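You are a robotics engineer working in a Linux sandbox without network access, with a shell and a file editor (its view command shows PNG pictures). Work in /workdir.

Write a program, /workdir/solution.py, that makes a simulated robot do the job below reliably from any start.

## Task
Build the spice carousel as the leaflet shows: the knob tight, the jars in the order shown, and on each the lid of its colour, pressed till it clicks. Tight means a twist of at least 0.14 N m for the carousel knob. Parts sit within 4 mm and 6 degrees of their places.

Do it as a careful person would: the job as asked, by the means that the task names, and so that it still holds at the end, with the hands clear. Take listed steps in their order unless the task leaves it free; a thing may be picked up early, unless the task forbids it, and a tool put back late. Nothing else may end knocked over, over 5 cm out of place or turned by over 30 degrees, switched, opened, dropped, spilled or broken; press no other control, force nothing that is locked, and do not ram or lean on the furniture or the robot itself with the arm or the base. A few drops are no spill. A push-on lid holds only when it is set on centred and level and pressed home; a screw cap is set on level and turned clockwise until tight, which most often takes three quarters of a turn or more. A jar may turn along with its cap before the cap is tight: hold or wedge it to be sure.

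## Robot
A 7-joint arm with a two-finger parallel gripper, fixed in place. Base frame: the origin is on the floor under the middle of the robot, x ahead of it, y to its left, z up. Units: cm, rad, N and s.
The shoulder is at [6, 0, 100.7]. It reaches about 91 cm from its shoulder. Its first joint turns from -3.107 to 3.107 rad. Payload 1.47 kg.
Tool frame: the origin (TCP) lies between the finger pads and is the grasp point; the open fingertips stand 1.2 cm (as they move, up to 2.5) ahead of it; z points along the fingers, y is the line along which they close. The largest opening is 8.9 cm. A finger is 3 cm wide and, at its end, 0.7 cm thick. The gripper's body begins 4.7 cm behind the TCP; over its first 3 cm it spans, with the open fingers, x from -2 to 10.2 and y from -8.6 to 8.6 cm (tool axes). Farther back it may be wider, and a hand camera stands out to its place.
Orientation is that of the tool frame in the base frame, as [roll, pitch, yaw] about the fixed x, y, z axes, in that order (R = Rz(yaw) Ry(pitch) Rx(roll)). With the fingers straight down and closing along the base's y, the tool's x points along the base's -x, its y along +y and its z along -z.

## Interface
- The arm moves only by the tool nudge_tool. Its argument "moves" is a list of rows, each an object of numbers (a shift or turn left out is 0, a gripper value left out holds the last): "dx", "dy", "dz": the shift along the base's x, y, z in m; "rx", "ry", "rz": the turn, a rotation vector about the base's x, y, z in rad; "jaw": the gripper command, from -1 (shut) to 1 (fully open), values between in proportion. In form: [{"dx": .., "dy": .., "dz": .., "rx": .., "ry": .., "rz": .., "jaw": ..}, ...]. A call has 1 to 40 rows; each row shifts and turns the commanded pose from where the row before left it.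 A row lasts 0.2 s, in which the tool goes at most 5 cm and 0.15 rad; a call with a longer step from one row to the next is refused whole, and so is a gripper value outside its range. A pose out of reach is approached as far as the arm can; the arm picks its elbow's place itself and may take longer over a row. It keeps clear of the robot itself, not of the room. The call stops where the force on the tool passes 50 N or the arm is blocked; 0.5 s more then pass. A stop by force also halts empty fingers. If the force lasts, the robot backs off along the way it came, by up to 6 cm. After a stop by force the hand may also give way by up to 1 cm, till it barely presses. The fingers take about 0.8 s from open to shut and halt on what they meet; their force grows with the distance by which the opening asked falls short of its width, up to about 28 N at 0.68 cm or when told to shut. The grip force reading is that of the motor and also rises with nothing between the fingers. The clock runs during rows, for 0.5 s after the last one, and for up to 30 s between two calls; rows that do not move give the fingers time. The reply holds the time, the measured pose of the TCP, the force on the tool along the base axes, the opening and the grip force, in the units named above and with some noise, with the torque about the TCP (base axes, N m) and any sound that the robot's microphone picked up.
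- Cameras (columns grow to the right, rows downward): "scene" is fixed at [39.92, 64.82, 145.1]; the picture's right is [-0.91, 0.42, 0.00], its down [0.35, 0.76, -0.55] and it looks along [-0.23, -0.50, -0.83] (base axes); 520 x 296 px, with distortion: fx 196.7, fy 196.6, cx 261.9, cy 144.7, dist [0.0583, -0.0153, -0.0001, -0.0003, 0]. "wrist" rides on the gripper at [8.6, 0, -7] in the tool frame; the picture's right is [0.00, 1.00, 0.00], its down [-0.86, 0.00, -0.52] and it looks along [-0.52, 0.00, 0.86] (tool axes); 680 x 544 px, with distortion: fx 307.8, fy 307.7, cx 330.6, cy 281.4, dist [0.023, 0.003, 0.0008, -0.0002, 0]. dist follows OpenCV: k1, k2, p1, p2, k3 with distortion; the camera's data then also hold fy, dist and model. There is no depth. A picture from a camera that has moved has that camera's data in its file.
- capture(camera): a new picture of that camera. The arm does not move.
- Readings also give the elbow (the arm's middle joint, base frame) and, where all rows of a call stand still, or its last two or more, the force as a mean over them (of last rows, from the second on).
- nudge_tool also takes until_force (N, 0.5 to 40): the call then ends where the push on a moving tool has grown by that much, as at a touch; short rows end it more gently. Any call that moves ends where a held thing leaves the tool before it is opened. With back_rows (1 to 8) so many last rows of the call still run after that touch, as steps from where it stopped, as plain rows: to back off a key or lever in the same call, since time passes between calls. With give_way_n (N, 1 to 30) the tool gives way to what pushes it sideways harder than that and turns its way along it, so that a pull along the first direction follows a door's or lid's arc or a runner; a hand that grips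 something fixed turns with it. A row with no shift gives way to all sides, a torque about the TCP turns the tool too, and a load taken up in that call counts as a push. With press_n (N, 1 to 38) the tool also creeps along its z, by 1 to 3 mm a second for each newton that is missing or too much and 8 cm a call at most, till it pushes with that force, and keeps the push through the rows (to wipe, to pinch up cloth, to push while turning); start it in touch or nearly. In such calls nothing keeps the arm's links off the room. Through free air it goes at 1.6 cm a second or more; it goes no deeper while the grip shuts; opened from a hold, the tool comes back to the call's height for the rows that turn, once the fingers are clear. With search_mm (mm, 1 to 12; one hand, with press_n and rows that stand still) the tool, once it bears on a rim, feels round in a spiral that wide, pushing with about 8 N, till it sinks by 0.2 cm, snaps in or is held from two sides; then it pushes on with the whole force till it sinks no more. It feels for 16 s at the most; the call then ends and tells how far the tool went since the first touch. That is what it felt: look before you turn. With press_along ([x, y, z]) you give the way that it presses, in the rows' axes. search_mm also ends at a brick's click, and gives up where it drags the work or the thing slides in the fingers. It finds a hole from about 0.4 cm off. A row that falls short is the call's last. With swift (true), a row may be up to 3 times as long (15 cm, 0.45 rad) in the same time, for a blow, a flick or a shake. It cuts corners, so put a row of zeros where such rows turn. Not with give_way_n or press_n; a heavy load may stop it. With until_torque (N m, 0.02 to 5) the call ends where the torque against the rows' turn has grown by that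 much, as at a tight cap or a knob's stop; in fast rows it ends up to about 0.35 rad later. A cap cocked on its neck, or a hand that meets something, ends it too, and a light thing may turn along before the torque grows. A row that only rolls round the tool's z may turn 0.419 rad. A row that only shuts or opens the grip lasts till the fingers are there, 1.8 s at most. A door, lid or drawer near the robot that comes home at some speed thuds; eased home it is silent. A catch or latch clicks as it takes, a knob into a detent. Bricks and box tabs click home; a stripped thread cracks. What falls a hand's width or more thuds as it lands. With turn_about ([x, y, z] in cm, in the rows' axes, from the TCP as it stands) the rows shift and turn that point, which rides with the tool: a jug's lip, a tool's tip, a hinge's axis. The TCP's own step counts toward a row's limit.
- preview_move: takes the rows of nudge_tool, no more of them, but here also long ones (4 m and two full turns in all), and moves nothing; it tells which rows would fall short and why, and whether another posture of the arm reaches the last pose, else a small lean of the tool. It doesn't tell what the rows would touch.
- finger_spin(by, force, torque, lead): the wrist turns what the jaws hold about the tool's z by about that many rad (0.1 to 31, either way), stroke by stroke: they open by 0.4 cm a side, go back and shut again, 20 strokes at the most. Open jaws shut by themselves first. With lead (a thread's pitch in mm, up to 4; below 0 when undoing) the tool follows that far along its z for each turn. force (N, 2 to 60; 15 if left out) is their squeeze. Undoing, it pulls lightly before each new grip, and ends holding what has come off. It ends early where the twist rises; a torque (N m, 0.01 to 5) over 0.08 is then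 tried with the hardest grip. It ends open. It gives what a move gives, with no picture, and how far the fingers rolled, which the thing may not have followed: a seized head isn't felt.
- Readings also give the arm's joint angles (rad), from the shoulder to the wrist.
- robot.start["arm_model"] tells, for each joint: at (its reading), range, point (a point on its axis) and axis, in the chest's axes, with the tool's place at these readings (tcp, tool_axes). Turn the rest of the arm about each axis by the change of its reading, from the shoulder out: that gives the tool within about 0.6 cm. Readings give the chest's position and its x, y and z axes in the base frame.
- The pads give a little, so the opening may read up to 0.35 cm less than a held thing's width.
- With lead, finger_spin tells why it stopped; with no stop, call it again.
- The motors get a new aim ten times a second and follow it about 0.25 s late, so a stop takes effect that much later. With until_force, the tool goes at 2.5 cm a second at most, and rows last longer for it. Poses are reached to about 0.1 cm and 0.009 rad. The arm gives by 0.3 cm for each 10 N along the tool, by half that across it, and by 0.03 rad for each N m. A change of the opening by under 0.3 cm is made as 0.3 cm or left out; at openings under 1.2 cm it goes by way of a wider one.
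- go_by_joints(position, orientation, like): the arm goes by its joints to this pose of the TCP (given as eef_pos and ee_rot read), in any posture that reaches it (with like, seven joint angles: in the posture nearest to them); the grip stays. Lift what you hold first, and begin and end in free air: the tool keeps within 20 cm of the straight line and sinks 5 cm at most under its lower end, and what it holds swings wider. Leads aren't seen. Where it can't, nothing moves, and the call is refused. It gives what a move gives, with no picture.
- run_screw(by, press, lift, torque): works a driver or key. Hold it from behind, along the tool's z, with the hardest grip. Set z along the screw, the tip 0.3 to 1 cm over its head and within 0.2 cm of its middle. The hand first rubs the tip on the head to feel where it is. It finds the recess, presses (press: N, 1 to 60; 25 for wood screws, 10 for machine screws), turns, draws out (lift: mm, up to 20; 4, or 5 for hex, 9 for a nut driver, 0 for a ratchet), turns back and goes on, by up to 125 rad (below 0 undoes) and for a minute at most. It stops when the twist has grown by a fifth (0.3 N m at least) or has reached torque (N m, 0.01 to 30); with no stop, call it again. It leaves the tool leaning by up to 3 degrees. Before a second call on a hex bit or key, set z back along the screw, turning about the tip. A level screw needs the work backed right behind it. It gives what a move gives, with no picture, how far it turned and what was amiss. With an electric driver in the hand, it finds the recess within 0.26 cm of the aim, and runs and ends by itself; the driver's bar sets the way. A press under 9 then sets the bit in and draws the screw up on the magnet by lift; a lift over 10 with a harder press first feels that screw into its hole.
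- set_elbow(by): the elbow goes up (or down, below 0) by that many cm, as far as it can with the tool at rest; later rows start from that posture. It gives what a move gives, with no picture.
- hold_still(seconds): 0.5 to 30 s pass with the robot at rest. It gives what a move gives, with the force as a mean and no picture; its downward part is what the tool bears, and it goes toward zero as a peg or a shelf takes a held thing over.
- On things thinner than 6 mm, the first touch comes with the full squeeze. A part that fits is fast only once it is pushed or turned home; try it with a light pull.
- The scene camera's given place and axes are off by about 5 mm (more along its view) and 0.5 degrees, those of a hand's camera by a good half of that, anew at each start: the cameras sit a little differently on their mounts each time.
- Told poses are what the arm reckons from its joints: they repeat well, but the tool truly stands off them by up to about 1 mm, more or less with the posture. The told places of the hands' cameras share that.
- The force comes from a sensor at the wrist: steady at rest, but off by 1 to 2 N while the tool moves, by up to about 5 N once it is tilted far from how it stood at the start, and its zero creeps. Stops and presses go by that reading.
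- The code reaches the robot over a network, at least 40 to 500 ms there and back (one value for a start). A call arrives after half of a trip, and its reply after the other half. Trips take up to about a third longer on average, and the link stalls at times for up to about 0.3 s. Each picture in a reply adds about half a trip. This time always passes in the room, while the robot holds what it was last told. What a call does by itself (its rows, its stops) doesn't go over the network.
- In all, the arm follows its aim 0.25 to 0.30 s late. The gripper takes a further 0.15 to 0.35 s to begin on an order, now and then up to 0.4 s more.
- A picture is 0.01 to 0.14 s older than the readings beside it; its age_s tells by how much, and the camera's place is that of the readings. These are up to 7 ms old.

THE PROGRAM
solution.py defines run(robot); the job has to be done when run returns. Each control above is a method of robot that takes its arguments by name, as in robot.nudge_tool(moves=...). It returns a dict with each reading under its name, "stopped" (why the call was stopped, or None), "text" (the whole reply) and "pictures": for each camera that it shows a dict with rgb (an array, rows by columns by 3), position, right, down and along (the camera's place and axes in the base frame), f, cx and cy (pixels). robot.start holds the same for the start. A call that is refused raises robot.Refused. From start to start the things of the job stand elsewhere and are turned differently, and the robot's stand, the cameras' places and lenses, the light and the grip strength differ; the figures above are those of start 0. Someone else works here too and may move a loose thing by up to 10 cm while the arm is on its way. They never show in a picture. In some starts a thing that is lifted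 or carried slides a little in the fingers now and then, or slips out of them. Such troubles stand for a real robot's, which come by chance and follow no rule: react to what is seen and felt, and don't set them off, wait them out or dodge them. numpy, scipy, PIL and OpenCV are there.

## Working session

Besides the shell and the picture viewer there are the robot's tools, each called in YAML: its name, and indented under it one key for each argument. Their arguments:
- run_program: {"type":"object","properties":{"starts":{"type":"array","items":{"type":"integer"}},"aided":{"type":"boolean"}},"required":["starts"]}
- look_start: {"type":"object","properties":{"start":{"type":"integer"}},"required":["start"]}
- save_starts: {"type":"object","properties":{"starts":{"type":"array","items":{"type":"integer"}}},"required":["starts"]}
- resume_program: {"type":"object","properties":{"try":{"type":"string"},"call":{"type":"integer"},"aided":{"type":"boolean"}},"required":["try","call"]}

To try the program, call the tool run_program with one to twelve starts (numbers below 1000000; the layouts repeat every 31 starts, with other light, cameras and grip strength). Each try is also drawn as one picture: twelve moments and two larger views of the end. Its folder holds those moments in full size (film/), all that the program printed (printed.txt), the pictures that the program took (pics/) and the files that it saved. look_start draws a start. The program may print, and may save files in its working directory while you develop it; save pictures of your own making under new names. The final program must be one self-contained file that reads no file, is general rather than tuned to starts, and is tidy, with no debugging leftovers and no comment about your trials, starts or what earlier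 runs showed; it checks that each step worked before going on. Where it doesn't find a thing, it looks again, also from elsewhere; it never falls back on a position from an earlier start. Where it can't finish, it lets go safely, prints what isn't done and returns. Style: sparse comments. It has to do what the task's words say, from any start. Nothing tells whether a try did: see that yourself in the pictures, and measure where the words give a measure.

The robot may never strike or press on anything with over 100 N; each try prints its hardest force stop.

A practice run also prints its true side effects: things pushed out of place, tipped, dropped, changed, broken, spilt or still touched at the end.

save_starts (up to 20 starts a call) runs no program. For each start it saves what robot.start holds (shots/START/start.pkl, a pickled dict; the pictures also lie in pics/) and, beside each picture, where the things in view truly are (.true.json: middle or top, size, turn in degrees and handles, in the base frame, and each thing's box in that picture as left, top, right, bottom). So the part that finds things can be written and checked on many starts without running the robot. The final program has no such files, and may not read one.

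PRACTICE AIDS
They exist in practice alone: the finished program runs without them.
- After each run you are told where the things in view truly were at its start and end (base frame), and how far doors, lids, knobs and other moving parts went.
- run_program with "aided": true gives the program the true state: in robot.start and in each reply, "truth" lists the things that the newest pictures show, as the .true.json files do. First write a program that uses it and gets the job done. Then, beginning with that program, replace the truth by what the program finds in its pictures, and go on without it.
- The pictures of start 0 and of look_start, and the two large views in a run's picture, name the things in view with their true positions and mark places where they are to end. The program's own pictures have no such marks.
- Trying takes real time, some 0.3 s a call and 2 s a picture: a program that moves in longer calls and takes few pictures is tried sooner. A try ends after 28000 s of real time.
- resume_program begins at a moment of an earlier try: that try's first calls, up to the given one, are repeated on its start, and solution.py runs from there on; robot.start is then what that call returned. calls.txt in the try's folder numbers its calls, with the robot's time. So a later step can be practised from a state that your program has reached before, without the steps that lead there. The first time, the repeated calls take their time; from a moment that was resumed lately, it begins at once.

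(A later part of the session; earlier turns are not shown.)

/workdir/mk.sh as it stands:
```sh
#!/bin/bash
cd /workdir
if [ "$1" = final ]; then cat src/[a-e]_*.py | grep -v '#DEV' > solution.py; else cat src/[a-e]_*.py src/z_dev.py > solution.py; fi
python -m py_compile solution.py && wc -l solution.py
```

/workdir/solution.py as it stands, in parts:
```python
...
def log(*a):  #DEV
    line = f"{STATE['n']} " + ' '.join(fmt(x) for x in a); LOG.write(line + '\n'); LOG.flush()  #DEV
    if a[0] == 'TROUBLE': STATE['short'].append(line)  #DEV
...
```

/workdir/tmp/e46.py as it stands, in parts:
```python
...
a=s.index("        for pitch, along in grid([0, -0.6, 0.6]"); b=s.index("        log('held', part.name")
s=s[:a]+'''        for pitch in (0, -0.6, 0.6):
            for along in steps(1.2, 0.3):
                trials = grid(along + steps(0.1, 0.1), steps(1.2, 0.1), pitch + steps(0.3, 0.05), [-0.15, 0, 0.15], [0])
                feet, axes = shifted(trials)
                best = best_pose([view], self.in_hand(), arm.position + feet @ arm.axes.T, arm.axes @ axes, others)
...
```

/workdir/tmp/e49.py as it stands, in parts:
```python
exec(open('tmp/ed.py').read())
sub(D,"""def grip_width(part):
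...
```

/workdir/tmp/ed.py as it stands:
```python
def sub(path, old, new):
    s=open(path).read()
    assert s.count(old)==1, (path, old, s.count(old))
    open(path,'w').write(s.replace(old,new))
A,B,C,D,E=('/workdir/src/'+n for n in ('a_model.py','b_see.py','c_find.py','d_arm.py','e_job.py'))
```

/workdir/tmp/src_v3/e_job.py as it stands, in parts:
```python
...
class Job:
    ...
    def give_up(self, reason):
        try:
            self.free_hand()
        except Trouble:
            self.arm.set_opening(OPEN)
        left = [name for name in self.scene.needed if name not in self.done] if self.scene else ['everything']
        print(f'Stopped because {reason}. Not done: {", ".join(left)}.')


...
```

run_program:
  starts: [180,181,189,190,191,192,193,194,195,196,197,198]

```text
start 180: the program ran to its end; ended at 745 s after 290 calls; force stops 0; side effects: none; picture: runs/042_start180/film.png
truly, at the start (base frame, cm): carousel base middle [73.2, 14.7, 81.3], turned 170.0 degrees; bamboo turntable middle [73.7, 41.6, 76.0], turned -83.0 degrees; bamboo jar ring middle [72.8, -6.4, 75.5], turned -97.0 degrees; steel sleeve middle [44.8, 18.1, 76.3], turned 146.0 degrees; red spice jar middle [59.0, 23.9, 77.5], turned -142.0 degrees; yellow spice jar middle [47.4, 29.3, 77.5], turned -1.0 degrees; green spice jar middle [43.0, 47.5, 77.5], turned 46.0 degrees; orange spice jar middle [57.6, 30.8, 77.5], turned -81.0 degrees; blue spice jar middle [56.6, 39.5, 77.5], turned 50.0 degrees; black spice jar middle [51.2, 47.0, 77.5], turned -70.0 degrees; carousel knob middle [48.4, 8.0, 75.6], turned 16.0 degrees; red jar lid middle [57.9, -6.3, 74.8], turned -169.0 degrees; yellow jar lid middle [54.7, -13.0, 74.8], turned -10.0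 degrees; green jar lid middle [57.2, 1.1, 74.8], turned -87.0 degrees; orange jar lid middle [55.4, 9.8, 74.8], turned 106.0 degrees; blue jar lid middle [49.2, 0.2, 74.8], turned -126.0 degrees
truly, at the end (base frame, cm): bamboo turntable middle [72.6, 14.4, 77.8], turned -88.0 degrees; bamboo jar ring middle [72.7, 14.4, 81.3], turned -75.0 degrees; steel sleeve middle [72.7, 14.4, 85.1], turned 142.0 degrees; red spice jar middle [67.0, 16.0, 80.1], turned -143.0 degrees; yellow spice jar middle [68.4, 10.3, 80.1], turned -2.0 degrees; green spice jar middle [74.4, 8.7, 80.1], turned 47.0 degrees; orange spice jar middle [78.3, 12.9, 80.1], turned -66.0 degrees; blue spice jar middle [76.9, 18.6, 80.1], turned 51.0 degrees; black spice jar middle [71.2, 20.1, 80.1], turned 82.0 degrees; carousel knob middle [72.6, 14.3, 89.1], turned 24.0 degrees; red jar lid middle [67.0, 16.0, 83.3], turned -170.0 degrees; yellow jar lid middle [68.4, 10.3, 83.3], turned -48.0 degrees; green jar lid middle [74.4, 8.7, 83.3], turned -115.0 degrees; orange jar lid middle [78.3, 12.9, 83.3], turned 121.0 degrees; blue jar lid middle [76.9, 18.6, 83.3], turned -126.0 degrees; black jar lid middle [71.2, 20.1, 83.3], turned 178.0 degrees
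done; 16; real; 615; cpu; 75

start 181: the program ran to its end; ended at 840 s after 295 calls; force stops 0; side effects: none; picture: runs/042_start181/film.png
truly, at the start (base frame, cm): carousel base middle [48.1, 11.1, 81.3], turned 8.0 degrees; bamboo turntable middle [61.4, 37.5, 76.0], turned 7.0 degrees; bamboo jar ring middle [63.8, -11.8, 75.5], turned 179.0 degrees; steel sleeve middle [59.0, 22.4, 76.3], turned -133.0 degrees; red spice jar middle [34.6, 41.3, 77.5], turned -1.0 degrees; yellow spice jar middle [45.3, 36.1, 77.5], turned 131.0 degrees; green spice jar middle [39.7, 50.5, 77.5], turned -73.0 degrees; orange spice jar middle [41.6, 27.4, 77.5], turned 39.0 degrees; blue spice jar middle [33.0, 51.9, 77.5], turned 177.0 degrees; black spice jar middle [46.2, 43.6, 77.5], turned -116.0 degrees; carousel knob middle [66.1, 14.0, 75.6], turned -136.0 degrees; red jar lid middle [40.2, -7.3, 74.8], turned -36.0 degrees; yellow jar lid middle [44.1, -14.0, 74.8], turned -1.0 degrees; green jar lid middle [35.0, 20.0, 74.8], turned -67.0 degrees; orange jar lid middle [64.1, 2.5, 74.8], turned 62.0 degrees; blue jar lid middle [34.8, -16.4, 74.8], turned -60.0 degrees
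truly, at the end (base frame, cm): bamboo turntable middle [47.9, 11.1, 77.8], turned 8.0 degrees; bamboo jar ring middle [48.0, 11.0, 81.3], turned -133.0 degrees; steel sleeve middle [48.0, 11.0, 85.1], turned -135.0 degrees; red spice jar middle [52.0, 15.3, 80.1], turned -1.0 degrees; yellow spice jar middle [46.3, 16.7, 80.1], turned 133.0 degrees; green spice jar middle [42.2, 12.4, 80.1], turned 151.0 degrees; orange spice jar middle [43.9, 6.7, 80.1], turned 37.0 degrees; blue spice jar middle [49.7, 5.2, 80.1], turned 162.0 degrees; black spice jar middle [53.7, 9.6, 80.1], turned -148.0 degrees; carousel knob middle [47.9, 11.0, 89.1], turned 179.0 degrees; red jar lid middle [52.0, 15.3, 83.3], turned 8.0 degrees; yellow jar lid middle [46.3, 16.7, 83.3], turned 21.0 degrees; green jar lid middle [42.2, 12.4, 83.3], turned -37.0 degrees; orange jar lid middle [43.9, 6.7, 83.3], turned 76.0 degrees; blue jar lid middle [49.7, 5.2, 83.3], turned 108.0 degrees; black jar lid middle [53.7, 9.6, 83.3], turned 159.0 degrees
done; 16; real; 688; cpu; 85

start 189: the program ran to its end; ended at 816 s after 286 calls; force stops 0; side effects: none; picture: runs/042_start189/film.png
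truly, at the start (base frame, cm): carousel base middle [51.4, 12.0, 81.3], turned -9.0 degrees; bamboo turntable middle [61.8, 40.9, 76.0], turned 170.0 degrees; bamboo jar ring middle [61.8, -10.0, 75.5], turned -90.0 degrees; steel sleeve middle [68.7, 9.4, 76.3], turned -164.0 degrees; red spice jar middle [45.3, 26.6, 77.5], turned 127.0 degrees; yellow spice jar middle [37.8, 26.6, 77.5], turned -76.0 degrees; green spice jar middle [36.6, 44.3, 77.5], turned 20.0 degrees; orange spice jar middle [56.9, 26.2, 77.5], turned -167.0 degrees; blue spice jar middle [38.1, 35.3, 77.5], turned 136.0 degrees; black spice jar middle [66.2, 22.7, 77.5], turned 19.0 degrees; carousel knob middle [39.7, -1.4, 75.6], turned 57.0 degrees; red jar lid middle [48.3, -2.3, 74.8], turned -78.0 degrees; yellow jar lid middle [40.1, -11.5, 74.8], turned 108.0 degrees; green jar lid middle [33.1, 0.9, 74.8], turned 8.0 degrees; orange jar lid middle [47.9, -11.9, 74.8], turned -46.0 degrees; blue jar lid middle [39.7, -20.4, 74.8], turned -85.0 degrees
truly, at the end (base frame, cm): bamboo turntable middle [51.3, 11.9, 77.8], turned 171.0 degrees; bamboo jar ring middle [51.4, 12.0, 81.3], turned -73.0 degrees; steel sleeve middle [51.4, 11.9, 85.1], turned -163.0 degrees; red spice jar middle [47.4, 7.8, 80.1], turned 128.0 degrees; yellow spice jar middle [53.2, 6.3, 80.1], turned -121.0 degrees; green spice jar middle [57.3, 10.7, 80.1], turned 49.0 degrees; orange spice jar middle [55.4, 16.3, 80.1], turned -168.0 degrees; blue spice jar middle [49.9, 17.7, 80.1], turned -177.0 degrees; black spice jar middle [45.8, 13.5, 80.1], turned 11.0 degrees; carousel knob middle [51.4, 12.0, 89.1], turned 64.0 degrees; red jar lid middle [47.4, 7.8, 83.3], turned -100.0 degrees; yellow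 jar lid middle [53.2, 6.3, 83.3], turned 71.0 degrees; green jar lid middle [57.3, 10.7, 83.3], turned 8.0 degrees; orange jar lid middle [55.4, 16.3, 83.3], turned -47.0 degrees; blue jar lid middle [49.9, 17.7, 83.3], turned -85.0 degrees; black jar lid middle [45.8, 13.5, 83.3], turned 68.0 degrees
done; 16; real; 699; cpu; 101; 115 TROUBLE blue jar the blue jar is not where it was

start 190: the program ran to its end; ended at 793 s after 289 calls; force stops 0; side effects: none; picture: runs/042_start190/film.png
truly, at the start (base frame, cm): carousel base middle [47.9, 45.9, 81.3], turned 42.0 degrees; bamboo turntable middle [26.1, 65.2, 76.0], turned 134.0 degrees; bamboo jar ring middle [61.5, 31.2, 75.5], turned -35.0 degrees; steel sleeve middle [27.8, 38.5, 76.3], turned 121.0 degrees; red spice jar middle [15.0, 50.3, 77.5], turned -151.0 degrees; yellow spice jar middle [23.1, 30.8, 77.5], turned -76.0 degrees; green spice jar middle [1.1, 47.5, 77.5], turned 138.0 degrees; orange spice jar middle [34.5, 43.2, 77.5], turned 58.0 degrees; blue spice jar middle [18.6, 40.6, 77.5], turned -8.0 degrees; black spice jar middle [7.5, 53.9, 77.5], turned -2.0 degrees; carousel knob middle [7.3, 42.5, 75.6], turned -135.0 degrees; red jar lid middle [40.4, 15.8, 74.8], turned -138.0 degrees; yellow jar lid middle [49.5, 19.0, 74.8], turned 58.0 degrees; green jar lid middle [42.9, 34.9, 74.8], turned -148.0 degrees; orange jar lid middle [41.3, 25.2, 74.8], turned -136.0 degrees; blue jar lid middle [46.7, 10.5, 74.8], turned -158.0 degrees
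truly, at the end (base frame, cm): bamboo turntable middle [47.9, 45.8, 77.8], turned 127.0 degrees; bamboo jar ring middle [48.0, 45.9, 81.3], turned -46.0 degrees; steel sleeve middle [48.0, 45.9, 85.1], turned 119.0 degrees; red spice jar middle [44.0, 50.2, 80.1], turned -149.0 degrees; yellow spice jar middle [42.3, 44.3, 80.1], turned -75.0 degrees; green spice jar middle [46.4, 40.3, 80.1], turned 70.0 degrees; orange spice jar middle [52.1, 41.7, 80.1], turned 124.0 degrees; blue spice jar middle [53.6, 47.5, 80.1], turned -23.0 degrees; black spice jar middle [49.5, 51.5, 80.1], turned 67.0 degrees; carousel knob middle [47.9, 45.9, 89.1], turned -132.0 degrees; red jar lid middle [44.0, 50.2, 83.3], turned -121.0 degrees; yellow jar lid middle [42.3, 44.3, 83.3], turned 66.0 degrees; green jar lid middle [46.4, 40.3, 83.3], turned -164.0 degrees; orange jar lid middle [52.1, 41.7, 83.3], turned -141.0 degrees; blue jar lid middle [53.6, 47.5, 83.3], turned -173.0 degrees; black jar lid middle [49.5, 51.5, 83.3], turned -64.0 degrees
done; 16; real; 684; cpu; 91; 223 TROUBLE orange lid the orange lid is not where it was

start 191: the program ran to its end; ended at 778 s after 289 calls; force stops 0; side effects: none; picture: runs/042_start191/film.png
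truly, at the start (base frame, cm): carousel base middle [37.1, 55.0, 81.3], turned -47.0 degrees; bamboo turntable middle [24.7, 81.1, 76.0], turned 132.0 degrees; bamboo jar ring middle [58.7, 42.8, 75.5], turned 118.0 degrees; steel sleeve middle [23.1, 48.4, 76.3], turned -123.0 degrees; red spice jar middle [18.7, 56.1, 77.5], turned 170.0 degrees; yellow spice jar middle [13.2, 47.9, 77.5], turned 61.0 degrees; green spice jar middle [29.4, 66.1, 77.5], turned 17.0 degrees; orange spice jar middle [25.7, 40.0, 77.5], turned 168.0 degrees; blue spice jar middle [9.2, 62.4, 77.5], turned -39.0 degrees; black spice jar middle [9.6, 72.7, 77.5], turned -49.0 degrees; carousel knob middle [14.2, 68.0, 75.6], turned -54.0 degrees; red jar lid middle [39.8, 39.7, 74.8], turned 21.0 degrees; yellow jar lid middle [52.2, 26.7, 74.8], turned -45.0 degrees; green jar lid middle [50.7, 58.9, 74.8], turned -72.0 degrees; orange jar lid middle [33.9, 30.4, 74.8], turned 46.0 degrees; blue jar lid middle [46.7, 19.8, 74.8], turned 107.0 degrees
truly, at the end (base frame, cm): bamboo turntable middle [37.4, 55.2, 77.8], turned 125.0 degrees; bamboo jar ring middle [37.3, 55.2, 81.3], turned 144.0 degrees; steel sleeve middle [37.3, 55.2, 85.1], turned -128.0 degrees; red spice jar middle [31.9, 52.8, 80.1], turned 167.0 degrees; yellow spice jar middle [36.7, 49.4, 80.1], turned 60.0 degrees; green spice jar middle [42.1, 51.8, 80.1], turned 18.0 degrees; orange spice jar middle [42.9, 57.6, 80.1], turned 167.0 degrees; blue spice jar middle [38.0, 61.0, 80.1], turned -39.0 degrees; black spice jar middle [32.6, 58.8, 80.1], turned 116.0 degrees; carousel knob middle [37.3, 55.1, 89.1], turned -50.0 degrees; red jar lid middle [31.9, 52.8, 83.3], turned 10.0 degrees; yellow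 jar lid middle [36.7, 49.4, 83.3], turned 0.0 degrees; green jar lid middle [42.1, 51.8, 83.3], turned 3.0 degrees; orange jar lid middle [42.9, 57.6, 83.3], turned 45.0 degrees; blue jar lid middle [38.0, 61.0, 83.3], turned 69.0 degrees; black jar lid middle [32.6, 58.8, 83.3], turned -94.0 degrees
done; 16; real; 656; cpu; 81

start 192: the program ran to its end; ended at 788 s after 301 calls; force stops 0; side effects: none; picture: runs/042_start192/film.png
truly, at the start (base frame, cm): carousel base middle [56.8, 17.0, 81.3], turned -90.0 degrees; bamboo turntable middle [62.6, 37.4, 76.0], turned -83.0 degrees; bamboo jar ring middle [64.1, -10.9, 75.5], turned 70.0 degrees; steel sleeve middle [70.8, 23.9, 76.3], turned -100.0 degrees; red spice jar middle [62.7, 52.7, 77.5], turned -107.0 degrees; yellow spice jar middle [41.7, 24.3, 77.5], turned -25.0 degrees; green spice jar middle [34.6, 46.7, 77.5], turned -18.0 degrees; orange spice jar middle [69.3, 7.8, 77.5], turned 61.0 degrees; blue spice jar middle [46.0, 32.8, 77.5], turned 64.0 degrees; black spice jar middle [44.4, 43.8, 77.5], turned -136.0 degrees; carousel knob middle [38.8, 14.6, 75.6], turned 104.0 degrees; red jar lid middle [40.4, -4.9, 74.8], turned -72.0 degrees; yellow jar lid middle [47.8, -7.2, 74.8], turned 95.0 degrees; green jar lid middle [45.3, 13.7, 74.8], turned 105.0 degrees; orange jar lid middle [36.0, 6.8, 74.8], turned -165.0 degrees; blue jar lid middle [35.2, -15.5, 74.8], turned -52.0 degrees
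truly, at the end (base frame, cm): bamboo turntable middle [56.7, 17.0, 77.8], turned -99.0 degrees; bamboo jar ring middle [56.9, 17.0, 81.3], turned 107.0 degrees; steel sleeve middle [56.8, 17.0, 85.1], turned -100.0 degrees; red spice jar middle [55.1, 22.7, 80.1], turned 147.0 degrees; yellow spice jar middle [51.2, 18.4, 80.1], turned -26.0 degrees; green spice jar middle [53.0, 12.8, 80.1], turned -69.0 degrees; orange spice jar middle [58.7, 11.5, 80.1], turned 60.0 degrees; blue spice jar middle [62.7, 15.8, 80.1], turned 41.0 degrees; black spice jar middle [60.8, 21.4, 80.1], turned -135.0 degrees; carousel knob middle [56.8, 17.0, 89.1], turned 106.0 degrees; red jar lid middle [55.1, 22.7, 83.3], turned -15.0 degrees; yellow jar lid middle [51.2, 18.4, 83.3], turned 72.0 degrees; green jar lid middle [53.0, 12.8, 83.3], turned 123.0 degrees; orange jar lid middle [58.7, 11.5, 83.3], turned -166.0 degrees; blue jar lid middle [62.7, 15.8, 83.3], turned -156.0 degrees; black jar lid middle [60.8, 21.4, 83.3], turned -94.0 degrees
done; 16; real; 675; cpu; 88

start 193: the program ran to its end; ended at 766 s after 282 calls; force stops 0; side effects: none; picture: runs/042_start193/film.png
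truly, at the start (base frame, cm): carousel base middle [66.5, 17.2, 81.3], turned -113.0 degrees; bamboo turntable middle [73.0, 43.0, 76.0], turned -95.0 degrees; bamboo jar ring middle [73.7, -3.6, 75.5], turned 6.0 degrees; steel sleeve middle [50.5, 5.6, 76.3], turned 119.0 degrees; red spice jar middle [58.2, 36.0, 77.5], turned -42.0 degrees; yellow spice jar middle [52.1, 13.6, 77.5], turned -105.0 degrees; green spice jar middle [44.3, 49.4, 77.5], turned 178.0 degrees; orange spice jar middle [80.3, 24.9, 77.5], turned 123.0 degrees; blue spice jar middle [49.9, 37.8, 77.5], turned 119.0 degrees; black spice jar middle [57.7, 46.2, 77.5], turned 57.0 degrees; carousel knob middle [46.8, 21.0, 75.6], turned 152.0 degrees; red jar lid middle [44.6, -3.5, 74.8], turned -87.0 degrees; yellow jar lid middle [59.4, -14.1, 74.8], turned -19.0 degrees; green jar lid middle [58.0, 1.3, 74.8], turned -99.0 degrees; orange jar lid middle [44.5, 4.6, 74.8], turned 23.0 degrees; blue jar lid middle [49.9, -15.2, 74.8], turned 178.0 degrees
truly, at the end (base frame, cm): bamboo turntable middle [66.5, 17.0, 77.8], turned -86.0 degrees; bamboo jar ring middle [66.5, 17.2, 81.3], turned 51.0 degrees; steel sleeve middle [66.4, 17.1, 85.1], turned 113.0 degrees; red spice jar middle [70.1, 21.7, 80.1], turned -41.0 degrees; yellow spice jar middle [64.5, 22.7, 80.1], turned -67.0 degrees; green spice jar middle [60.7, 18.1, 80.1], turned 51.0 degrees; orange spice jar middle [62.8, 12.6, 80.1], turned 123.0 degrees; blue spice jar middle [68.7, 11.6, 80.1], turned 120.0 degrees; black spice jar middle [72.3, 16.4, 80.1], turned 109.0 degrees; carousel knob middle [66.5, 17.1, 89.1], turned 157.0 degrees; red jar lid middle [70.1, 21.7, 83.3], turned -86.0 degrees; yellow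 jar lid middle [64.5, 22.7, 83.3], turned 4.0 degrees; green jar lid middle [60.7, 18.1, 83.3], turned -151.0 degrees; orange jar lid middle [62.8, 12.6, 83.3], turned -6.0 degrees; blue jar lid middle [68.7, 11.6, 83.3], turned 28.0 degrees; black jar lid middle [72.3, 16.4, 83.3], turned -64.0 degrees
done; 16; real; 667; cpu; 78

start 194: the program ran to its end; ended at 792 s after 285 calls; force stops 0; side effects: none; picture: runs/042_start194/film.png
truly, at the start (base frame, cm): carousel base middle [40.1, 63.3, 81.3], turned -19.0 degrees; bamboo turntable middle [24.1, 78.4, 76.0], turned -55.0 degrees; bamboo jar ring middle [56.4, 44.9, 75.5], turned 17.0 degrees; steel sleeve middle [37.4, 40.0, 76.3], turned 78.0 degrees; red spice jar middle [4.9, 61.8, 77.5], turned 24.0 degrees; yellow spice jar middle [16.0, 51.0, 77.5], turned 82.0 degrees; green spice jar middle [-0.5, 67.3, 77.5], turned -27.0 degrees; orange spice jar middle [15.8, 62.2, 77.5], turned -110.0 degrees; blue spice jar middle [8.0, 53.6, 77.5], turned -132.0 degrees; black spice jar middle [10.0, 70.2, 77.5], turned 106.0 degrees; carousel knob middle [31.4, 43.0, 75.6], turned 128.0 degrees; red jar lid middle [22.6, 57.2, 74.8], turned -34.0 degrees; yellow jar lid middle [48.6, 30.3, 74.8], turned -45.0 degrees; green jar lid middle [34.9, 33.1, 74.8], turned -5.0 degrees; orange jar lid middle [24.0, 48.4, 74.8], turned 47.0 degrees; blue jar lid middle [42.3, 26.0, 74.8], turned 177.0 degrees
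truly, at the end (base frame, cm): bamboo turntable middle [39.4, 59.5, 77.8], turned -52.0 degrees; bamboo jar ring middle [39.3, 59.5, 81.3], turned 36.0 degrees; steel sleeve middle [39.3, 59.5, 85.1], turned 78.0 degrees; red spice jar middle [34.4, 56.1, 80.1], turned 29.0 degrees; yellow spice jar middle [39.9, 53.6, 80.1], turned 85.0 degrees; green spice jar middle [44.7, 57.2, 80.1], turned -28.0 degrees; orange spice jar middle [44.0, 62.9, 80.1], turned -116.0 degrees; blue spice jar middle [38.8, 65.4, 80.1], turned -136.0 degrees; black spice jar middle [34.0, 62.0, 80.1], turned 54.0 degrees; carousel knob middle [39.3, 59.4, 89.1], turned 129.0 degrees; red jar lid middle [34.4, 56.1, 83.3], turned -25.0 degrees; yellow jar lid middle [39.9, 53.6, 83.3], turned -19.0 degrees; green jar lid middle [44.7, 57.2, 83.3], turned -35.0 degrees; orange jar lid middle [44.0, 62.9, 83.3], turned 25.0 degrees; blue jar lid middle [38.8, 65.4, 83.3], turned 177.0 degrees; black jar lid middle [34.0, 62.0, 83.3], turned 13.0 degrees
done; 16; real; 614; cpu; 77

start 195: the program ran to its end; ended at 736 s after 273 calls; force stops 0; side effects: none; picture: runs/042_start195/film.png
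truly, at the start (base frame, cm): carousel base middle [56.6, 16.6, 81.3], turned 25.0 degrees; bamboo turntable middle [67.4, 42.4, 76.0], turned -92.0 degrees; bamboo jar ring middle [67.8, -6.1, 75.5], turned 109.0 degrees; steel sleeve middle [40.9, 31.4, 76.3], turned 93.0 degrees; red spice jar middle [51.9, 38.7, 77.5], turned -126.0 degrees; yellow spice jar middle [77.0, 20.3, 77.5], turned 160.0 degrees; green spice jar middle [42.6, 46.7, 77.5], turned -34.0 degrees; orange spice jar middle [47.8, 30.9, 77.5], turned 100.0 degrees; blue spice jar middle [40.3, 38.0, 77.5], turned 31.0 degrees; black spice jar middle [51.6, 46.1, 77.5], turned -147.0 degrees; carousel knob middle [43.1, 16.4, 75.6], turned -52.0 degrees; red jar lid middle [42.8, -18.5, 74.8], turned -91.0 degrees; yellow jar lid middle [42.3, -3.3, 74.8], turned -119.0 degrees; green jar lid middle [73.2, 11.1, 74.8], turned -20.0 degrees; orange jar lid middle [38.9, 7.6, 74.8], turned -154.0 degrees; blue jar lid middle [42.4, -11.4, 74.8], turned -114.0 degrees
truly, at the end (base frame, cm): bamboo turntable middle [56.6, 16.7, 77.8], turned -82.0 degrees; bamboo jar ring middle [56.6, 16.7, 81.3], turned 105.0 degrees; steel sleeve middle [56.6, 16.6, 85.1], turned 94.0 degrees; red spice jar middle [55.0, 22.4, 80.1], turned -126.0 degrees; yellow spice jar middle [50.9, 18.3, 80.1], turned 136.0 degrees; green spice jar middle [52.5, 12.5, 80.1], turned -88.0 degrees; orange spice jar middle [58.3, 11.0, 80.1], turned 99.0 degrees; blue spice jar middle [62.4, 15.2, 80.1], turned 16.0 degrees; black spice jar middle [60.7, 20.8, 80.1], turned -56.0 degrees; carousel knob middle [56.6, 16.6, 89.1], turned -50.0 degrees; red jar lid middle [55.0, 22.4, 83.3], turned -98.0 degrees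; yellow jar lid middle [50.9, 18.3, 83.3], turned -105.0 degrees; green jar lid middle [52.5, 12.5, 83.3], turned -14.0 degrees; orange jar lid middle [58.3, 11.0, 83.3], turned -153.0 degrees; blue jar lid middle [62.4, 15.2, 83.3], turned -114.0 degrees; black jar lid middle [60.7, 20.8, 83.3], turned -87.0 degrees
done; 16; real; 604; cpu; 78

start 196: the program ran to its end; ended at 716 s after 278 calls; force stops 0; side effects: none; picture: runs/042_start196/film.png
truly, at the start (base frame, cm): carousel base middle [62.5, 4.8, 81.3], turned -87.0 degrees; bamboo turntable middle [68.3, 26.0, 76.0], turned -16.0 degrees; bamboo jar ring middle [67.6, -20.9, 75.5], turned 0.0 degrees; steel sleeve middle [38.9, -3.7, 76.3], turned 108.0 degrees; red spice jar middle [48.7, 22.8, 77.5], turned -93.0 degrees; yellow spice jar middle [46.8, 5.0, 77.5], turned 177.0 degrees; green spice jar middle [40.5, 35.6, 77.5], turned -126.0 degrees; orange spice jar middle [48.9, 12.7, 77.5], turned -135.0 degrees; blue spice jar middle [40.0, 22.3, 77.5], turned -84.0 degrees; black spice jar middle [48.1, 32.4, 77.5], turned 130.0 degrees; carousel knob middle [50.4, -10.3, 75.6], turned -81.0 degrees; red jar lid middle [44.3, -26.1, 74.8], turned 87.0 degrees; yellow jar lid middle [54.1, -29.3, 74.8], turned 109.0 degrees; green jar lid middle [77.5, 1.8, 74.8], turned -8.0 degrees; orange jar lid middle [39.1, 7.2, 74.8], turned -136.0 degrees; blue jar lid middle [37.5, -26.2, 74.8], turned 98.0 degrees
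truly, at the end (base frame, cm): bamboo turntable middle [62.5, 4.9, 77.8], turned -16.0 degrees; bamboo jar ring middle [62.6, 4.8, 81.3], turned 31.0 degrees; steel sleeve middle [62.6, 4.8, 85.1], turned 109.0 degrees; red spice jar middle [67.5, 7.8, 80.1], turned -92.0 degrees; yellow spice jar middle [62.6, 10.7, 80.1], turned -140.0 degrees; green spice jar middle [57.6, 7.7, 80.1], turned 83.0 degrees; orange spice jar middle [57.6, 1.8, 80.1], turned -135.0 degrees; blue spice jar middle [62.8, -1.2, 80.1], turned -83.0 degrees; black spice jar middle [67.8, 1.9, 80.1], turned 129.0 degrees; carousel knob middle [62.5, 4.8, 89.1], turned -78.0 degrees; red jar lid middle [67.5, 7.8, 83.3], turned 89.0 degrees; yellow jar lid middle [62.6, 10.7, 83.3], turned 116.0 degrees; green jar lid middle [57.6, 7.7, 83.3], turned -24.0 degrees; orange jar lid middle [57.6, 1.8, 83.3], turned -99.0 degrees; blue jar lid middle [62.8, -1.2, 83.3], turned 17.0 degrees; black jar lid middle [67.8, 1.9, 83.3], turned -119.0 degrees
done; 16; real; 594; cpu; 77

start 197: the program ran to its end; ended at 739 s after 283 calls; force stops 0; side effects: none; picture: runs/042_start197/film.png
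truly, at the start (base frame, cm): carousel base middle [43.9, 57.6, 81.3], turned -134.0 degrees; bamboo turntable middle [22.8, 67.0, 76.0], turned 161.0 degrees; bamboo jar ring middle [58.0, 42.9, 75.5], turned -42.0 degrees; steel sleeve middle [44.8, 34.3, 76.3], turned -12.0 degrees; red spice jar middle [2.0, 59.0, 77.5], turned -124.0 degrees; yellow spice jar middle [15.0, 44.7, 77.5], turned 22.0 degrees; green spice jar middle [5.5, 47.6, 77.5], turned 35.0 degrees; orange spice jar middle [12.0, 53.8, 77.5], turned 116.0 degrees; blue spice jar middle [38.6, 44.6, 77.5], turned -159.0 degrees; black spice jar middle [28.0, 48.2, 77.5], turned -138.0 degrees; carousel knob middle [25.6, 40.1, 75.6], turned 67.0 degrees; red jar lid middle [41.8, 15.3, 74.8], turned 130.0 degrees; yellow jar lid middle [29.1, 31.0, 74.8], turned 151.0 degrees; green jar lid middle [40.7, 26.3, 74.8], turned -110.0 degrees; orange jar lid middle [57.5, 23.5, 74.8], turned -80.0 degrees; blue jar lid middle [51.0, 27.7, 74.8], turned 24.0 degrees
truly, at the end (base frame, cm): bamboo turntable middle [43.6, 57.1, 77.8], turned 161.0 degrees; bamboo jar ring middle [43.6, 57.1, 81.3], turned -34.0 degrees; steel sleeve middle [43.7, 57.1, 85.1], turned -12.0 degrees; red spice jar middle [48.5, 53.9, 80.1], turned -128.0 degrees; yellow spice jar middle [48.9, 59.6, 80.1], turned 23.0 degrees; green spice jar middle [44.1, 63.1, 80.1], turned 31.0 degrees; orange spice jar middle [38.8, 60.5, 80.1], turned 115.0 degrees; blue spice jar middle [38.4, 54.6, 80.1], turned 147.0 degrees; black spice jar middle [43.2, 51.1, 80.1], turned -137.0 degrees; carousel knob middle [43.6, 57.0, 89.1], turned 75.0 degrees; red jar lid middle [48.5, 53.9, 83.3], turned 117.0 degrees; yellow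 jar lid middle [48.9, 59.6, 83.3], turned 158.0 degrees; green jar lid middle [44.1, 63.1, 83.3], turned -115.0 degrees; orange jar lid middle [38.8, 60.5, 83.3], turned -68.0 degrees; blue jar lid middle [38.4, 54.6, 83.3], turned 23.0 degrees; black jar lid middle [43.2, 51.1, 83.3], turned 148.0 degrees
done; 16; real; 630; cpu; 69

start 198: the program ran to its end; ended at 855 s after 281 calls; force stops 0; side effects: none; picture: runs/042_start198/film.png
truly, at the start (base frame, cm): carousel base middle [37.0, 46.6, 81.3], turned -135.0 degrees; bamboo turntable middle [23.3, 66.9, 76.0], turned -144.0 degrees; bamboo jar ring middle [58.1, 36.9, 75.5], turned -44.0 degrees; steel sleeve middle [29.4, 36.5, 76.3], turned 43.0 degrees; red spice jar middle [12.1, 44.5, 77.5], turned 87.0 degrees; yellow spice jar middle [16.6, 39.0, 77.5], turned -32.0 degrees; green spice jar middle [5.7, 59.6, 77.5], turned -34.0 degrees; orange spice jar middle [8.9, 51.3, 77.5], turned -34.0 degrees; blue spice jar middle [24.9, 32.0, 77.5], turned -101.0 degrees; black spice jar middle [18.3, 49.5, 77.5], turned -46.0 degrees; carousel knob middle [24.6, 44.2, 75.6], turned 132.0 degrees; red jar lid middle [42.3, 23.8, 74.8], turned 4.0 degrees; yellow jar lid middle [47.3, 16.9, 74.8], turned -4.0 degrees; green jar lid middle [40.8, 33.9, 74.8], turned -110.0 degrees; orange jar lid middle [30.5, 27.0, 74.8], turned -140.0 degrees; blue jar lid middle [44.4, 10.3, 74.8], turned 51.0 degrees
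truly, at the end (base frame, cm): bamboo turntable middle [37.0, 46.8, 77.8], turned -137.0 degrees; bamboo jar ring middle [37.1, 46.7, 81.3], turned -17.0 degrees; steel sleeve middle [37.1, 46.6, 85.1], turned 41.0 degrees; red spice jar middle [38.6, 41.0, 80.1], turned 88.0 degrees; yellow spice jar middle [42.8, 45.0, 80.1], turned -45.0 degrees; green spice jar middle [41.4, 50.9, 80.1], turned 17.0 degrees; orange spice jar middle [35.6, 52.4, 80.1], turned -33.0 degrees; blue spice jar middle [31.4, 48.3, 80.1], turned -86.0 degrees; black spice jar middle [32.9, 42.6, 80.1], turned -54.0 degrees; carousel knob middle [37.0, 46.7, 89.1], turned 58.0 degrees; red jar lid middle [38.6, 41.0, 83.3], turned -10.0 degrees; yellow jar lid middle [42.8, 45.0, 83.3], turned -9.0 degrees; green jar lid middle [41.4, 50.9, 83.3], turned -29.0 degrees; orange jar lid middle [35.6, 52.4, 83.3], turned -87.0 degrees; blue jar lid middle [31.4, 48.3, 83.3], turned 97.0 degrees; black jar lid middle [32.9, 42.6, 83.3], turned -38.0 degrees
done; 16; real; 706; cpu; 83
```

```bash
cd /workdir && for d in runs/042_start*; do echo "$d edge=$(grep -c ' edge ' $d/log.txt) snaps=$(grep -ci 'snap\|click' $d/log.txt)"; done; grep -h ' edge ' runs/042_start181/log.txt; grep -h -i "twist\|torque\|rolled" runs/042_start181/log.txt | cut -c100-420 | tail -5; sed -n '/    def spin/,/^$/p' src/d_arm.py; for s in 189 190; do grep -h -A0 "TROUBLE\|stock" runs/042_start$s/log.txt | cut -c1-420; done
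```

```text
runs/042_start180 edge=2 snaps=12
runs/042_start181 edge=5 snaps=12
runs/042_start189 edge=1 snaps=12
runs/042_start190 edge=2 snaps=12
runs/042_start191 edge=2 snaps=12
runs/042_start192 edge=2 snaps=12
runs/042_start193 edge=3 snaps=12
runs/042_start194 edge=1 snaps=12
runs/042_start195 edge=2 snaps=12
runs/042_start196 edge=6 snaps=12
runs/042_start197 edge=1 snaps=12
runs/042_start198 edge=5 snaps=12
104 edge red jar 4.87 [2. 0. 0.]
133 edge blue jar 3.16 [ 1.63 -2.52  0.  ]
207 edge black lid 1.82 [5.   0.01 0.  ]
224 edge blue lid 5.05 [ 1.96 -0.39  0.  ]
257 edge green lid 5.24 [ 1.84 -0.78  0.  ]
.28  2.26  0.01  0.94  1.9 ] {'fingers rolled': '12.008', 'strokes': '5'}
  2.27  0.02  0.93  1.31] {'fingers rolled': '12.008', 'strokes': '5'}
.16  2.26  0.    0.94  0.77] {'fingers rolled': '12.008', 'strokes': '5'}
  2.27  0.01  0.92  0.16] {'stopped': 'the twist at the wrist rose to the torque asked for', 'fingers rolled': '2.356', 'strokes': '5'}

    def spin(self, **options):
        """Turns what is between the fingers; tells how far they rolled and whether the twist stopped them."""
        self.call(self.robot.finger_spin, **options)
        self.resync()
        self.read_attitude()
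        return abs(float(self.reply.get('fingers rolled', 0))), 'twist' in (self.stopped or '')

11 stock 16 of 16 ring[ 61.7 -10.1] turntable[61.8 41. ] orange jar[56.8 26.2] red jar[45.3 26.6] black jar[66.2 22.7] yellow jar[37.7 26.7] blue jar[38.1 35.4] green jar[36.5 44.3] red lid[48.3 -2.3] orange lid[ 47.8 -11.9] knob[39.6 -1.4] blue lid[ 39.6 -20.4] yellow lid[ 40.  -11.6] black lid[66.1 15. ] green lid[33.  1.] sleeve[68.6  9.4]
--
115 TROUBLE blue jar the blue jar is not where it was
--
124 stock 10 of 10 orange jar[56.8 26.2] yellow jar[37.7 26.7] green jar[36.5 44.4] red lid[48.3 -2.3] orange lid[ 47.8 -11.9] yellow lid[ 40.  -11.6] blue lid[ 39.6 -20.4] black lid[66.1 15. ] green lid[33.  1.] blue jar[42.5 29.7]
11 stock 16 of 16 ring[61.5 31.4] turntable[26.  65.8] yellow jar[22.6 31. ] red jar[14.6 50.9] orange jar[34.5 43.5] blue jar[18.1 41. ] green jar[ 0.9 48. ] black jar[ 6.9 54.8] orange lid[41.  24.8] yellow lid[49.3 18.8] green lid[42.8 35.2] black lid[30.4 20. ] red lid[40.  15.4] blue lid[46.3  9.9] knob[ 6.6 43. ] sleeve[27.6 38.8]
--
223 TROUBLE orange lid the orange lid is not where it was
--
232 stock 3 of 3 yellow lid[49.5 19. ] green lid[42.9 35. ] orange lid[32.4 24.7]
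```

```bash
cd /workdir && ./mk.sh final && rm -rf tmp/src_v8 && cp -r src tmp/src_v8 && cp solution.py tmp/final_v8.py && awk 'length>120' solution.py | wc -l; grep -n "log(\|DEBUG\|open(\|pickle\|truth" solution.py; python -m pyflakes solution.py 2>&1 | head; grep -n "#" solution.py; diff tmp/final_v7.py solution.py
```

```text
1801 solution.py
0
450:    r, g, b = np.moveaxis(np.log(rgb + 0.15 * np.mean(rgb, -1, keepdims=True) + 1e-6), -1, 0)
518:        light = np.log(light + 0.1)
700:            hollow, rim = np.log(sample(view.smooth, view.project(face + circles[:, shown])).mean(-1) + 0.01).mean(1)
python3.13: No module named pyflakes
18:# Tilts from which a quarter turn of the hand leads to another tilt that clears the table.
20:# Beyond this tilt the forearm comes down near the parts.
22:# Views of the table: the camera's heading from straight outward, the hand's tilt and its height.
28:# Every part is a body of revolution: (radius, height) corners from its foot up.
38:# Circles that show even where they are no part of the outline.
46:# The circles by which a part is first picked out from above.
58:# Height of each part's foot in the finished carousel.
60:# Height of the foot at which a part first meets its seat's rim, and at which it rests before being fastened.
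63:# Radius at the grip, least height of the fingertips over the foot, and handiest tilt.
68:# How much wider than a part the fingers open on the table and in the carousel.
70:# The most that the safety margins round the hand shrink by where no grip is found otherwise.
72:# A large part is drawn no farther than this over the table unless it would stay out of reach.
74:# A small part is brought this far in from the table's front edge, where there is room, before it is lifted high.
83:# Where a part's colour is read: radii and heights.
280:        # Heavy grain weakens every edge, which the factor makes up for.
502:        # Only a line that lies on the table top is in the same place in every view.
1247:    # Looking
1353:    # Moving
1417:    # Handling
1569:    # Building
73a74,75
> # A small part is brought this far in from the table's front edge, where there is room, before it is lifted high.
> EDGE_ROOM = 7.0
278c280,281
<         self.field = edge_field(self.image, self.softness)
---
>         # Heavy grain weakens every edge, which the factor makes up for.
>         self.field = edge_field(self.image, self.softness) * max(float(self.softness) / 0.03, 1) ** 0.4
1178a1182,1198
>     def off_the_edge(self, part, position, heading, tilt):
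>         """A free level shift that takes a part, held just over the table, away from its front edge."""
>         table, others = self.table, self.parts()
>         wanted = EDGE_ROOM - (table.local(part.middle)[0] - table.front)
>         if part.radius > 5 or wanted < 1:
>             return np.zeros(3)
>         shifts = np.arange(1, 7)[:, None, None] * flat(direction(table.axes[:, 0]) + steps(1.2, 0.2))
>         ends = shifts.reshape(-1, 3)
>         room = table.left - table.local(part.middle + ends)[:, 1] + 0.5
>         for other in others:
>             room = np.minimum(room, apart(part.middle + ends, other.middle) - other.extent)
>         headings = np.full(len(ends), heading)
>         costs = hand_costs(position + ends, headings, tilt, 3, grip_width(part, heading), table, others)
>         free = np.logical_and.accumulate(((room > part.extent + 1) & (costs < 0.5)).reshape(len(shifts), -1))
>         merit = (np.minimum(ends @ table.axes[:, 0], wanted) - 0.2 * norm(ends)) * free.ravel()
>         return ends[merit.argmax()] * (merit.max() > 0.7)
> 
1437a1458,1461
>         shift = scene.off_the_edge(self.in_hand(), arm.position, arm.heading, tilt)
>         if shift.any():
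>             arm.move(arm.aim[0] + shift)
>             self.check_hold()
```

```bash
cd /workdir && grep -n -A3 "except Trouble as trouble" src/e_job.py; python - <<'E'
import ast,collections
src=open('solution.py').read(); t=ast.parse(src)
for f in ast.walk(t):
    if isinstance(f,ast.FunctionDef):
        st={n.id for n in ast.walk(f) if isinstance(n,ast.Name) and isinstance(n.ctx,ast.Store)}|{h.name for h in ast.walk(f) if isinstance(h,ast.ExceptHandler) and h.name}|{a.arg for a in f.args.args}
        ld={n.id for n in ast.walk(f) if isinstance(n,ast.Name) and isinstance(n.ctx,ast.Load)}
        u=st-ld-{'_','self'}
        if u: print(f.name,u)
ld=collections.Counter([n.id for n in ast.walk(t) if isinstance(n,ast.Name) and isinstance(n.ctx,ast.Load)]+[n.attr for n in ast.walk(t) if isinstance(n,ast.Attribute) and isinstance(n.ctx,ast.Load)])
for n in ast.walk(t):
    if isinstance(n,(ast.FunctionDef,ast.ClassDef)) and not ld[n.name] and n.name not in('__init__','run'): print('unused def',n.name)
    if isinstance(n,ast.Attribute) and isinstance(n.ctx,ast.Store) and not ld[n.attr]: print('unused attr',n.attr)
for n in t.body:
    if isinstance(n,ast.Assign):
        for k in ast.walk(n.targets[0]):
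            if isinstance(k,ast.Name) and not ld[k.id]: print('unused const',k.id)
E
```

```text
788:                except Trouble as trouble:
789-                    log('TROUBLE', name, trouble)  #DEV
790-                    if attempt == ATTEMPTS - 1:
791-                        raise
--
822:    except Trouble as trouble:
823-        job.give_up(trouble)
824-    logend(job)  #DEV
build {'trouble'}
```

```bash
cd /workdir && python - <<'E'
exec(open('tmp/ed.py').read())
sub(E,"""                except Trouble as trouble:
                    log('TROUBLE', name, trouble)  #DEV
""","""                except Trouble:
                    log('TROUBLE', name, __import__('sys').exc_info()[1])  #DEV
""")
E
./mk.sh final && cp solution.py tmp/final_v8.py && rm -rf tmp/src_v8 && cp -r src tmp/src_v8 && grep -c DEV solution.py
```

```text
1801 solution.py
0
```

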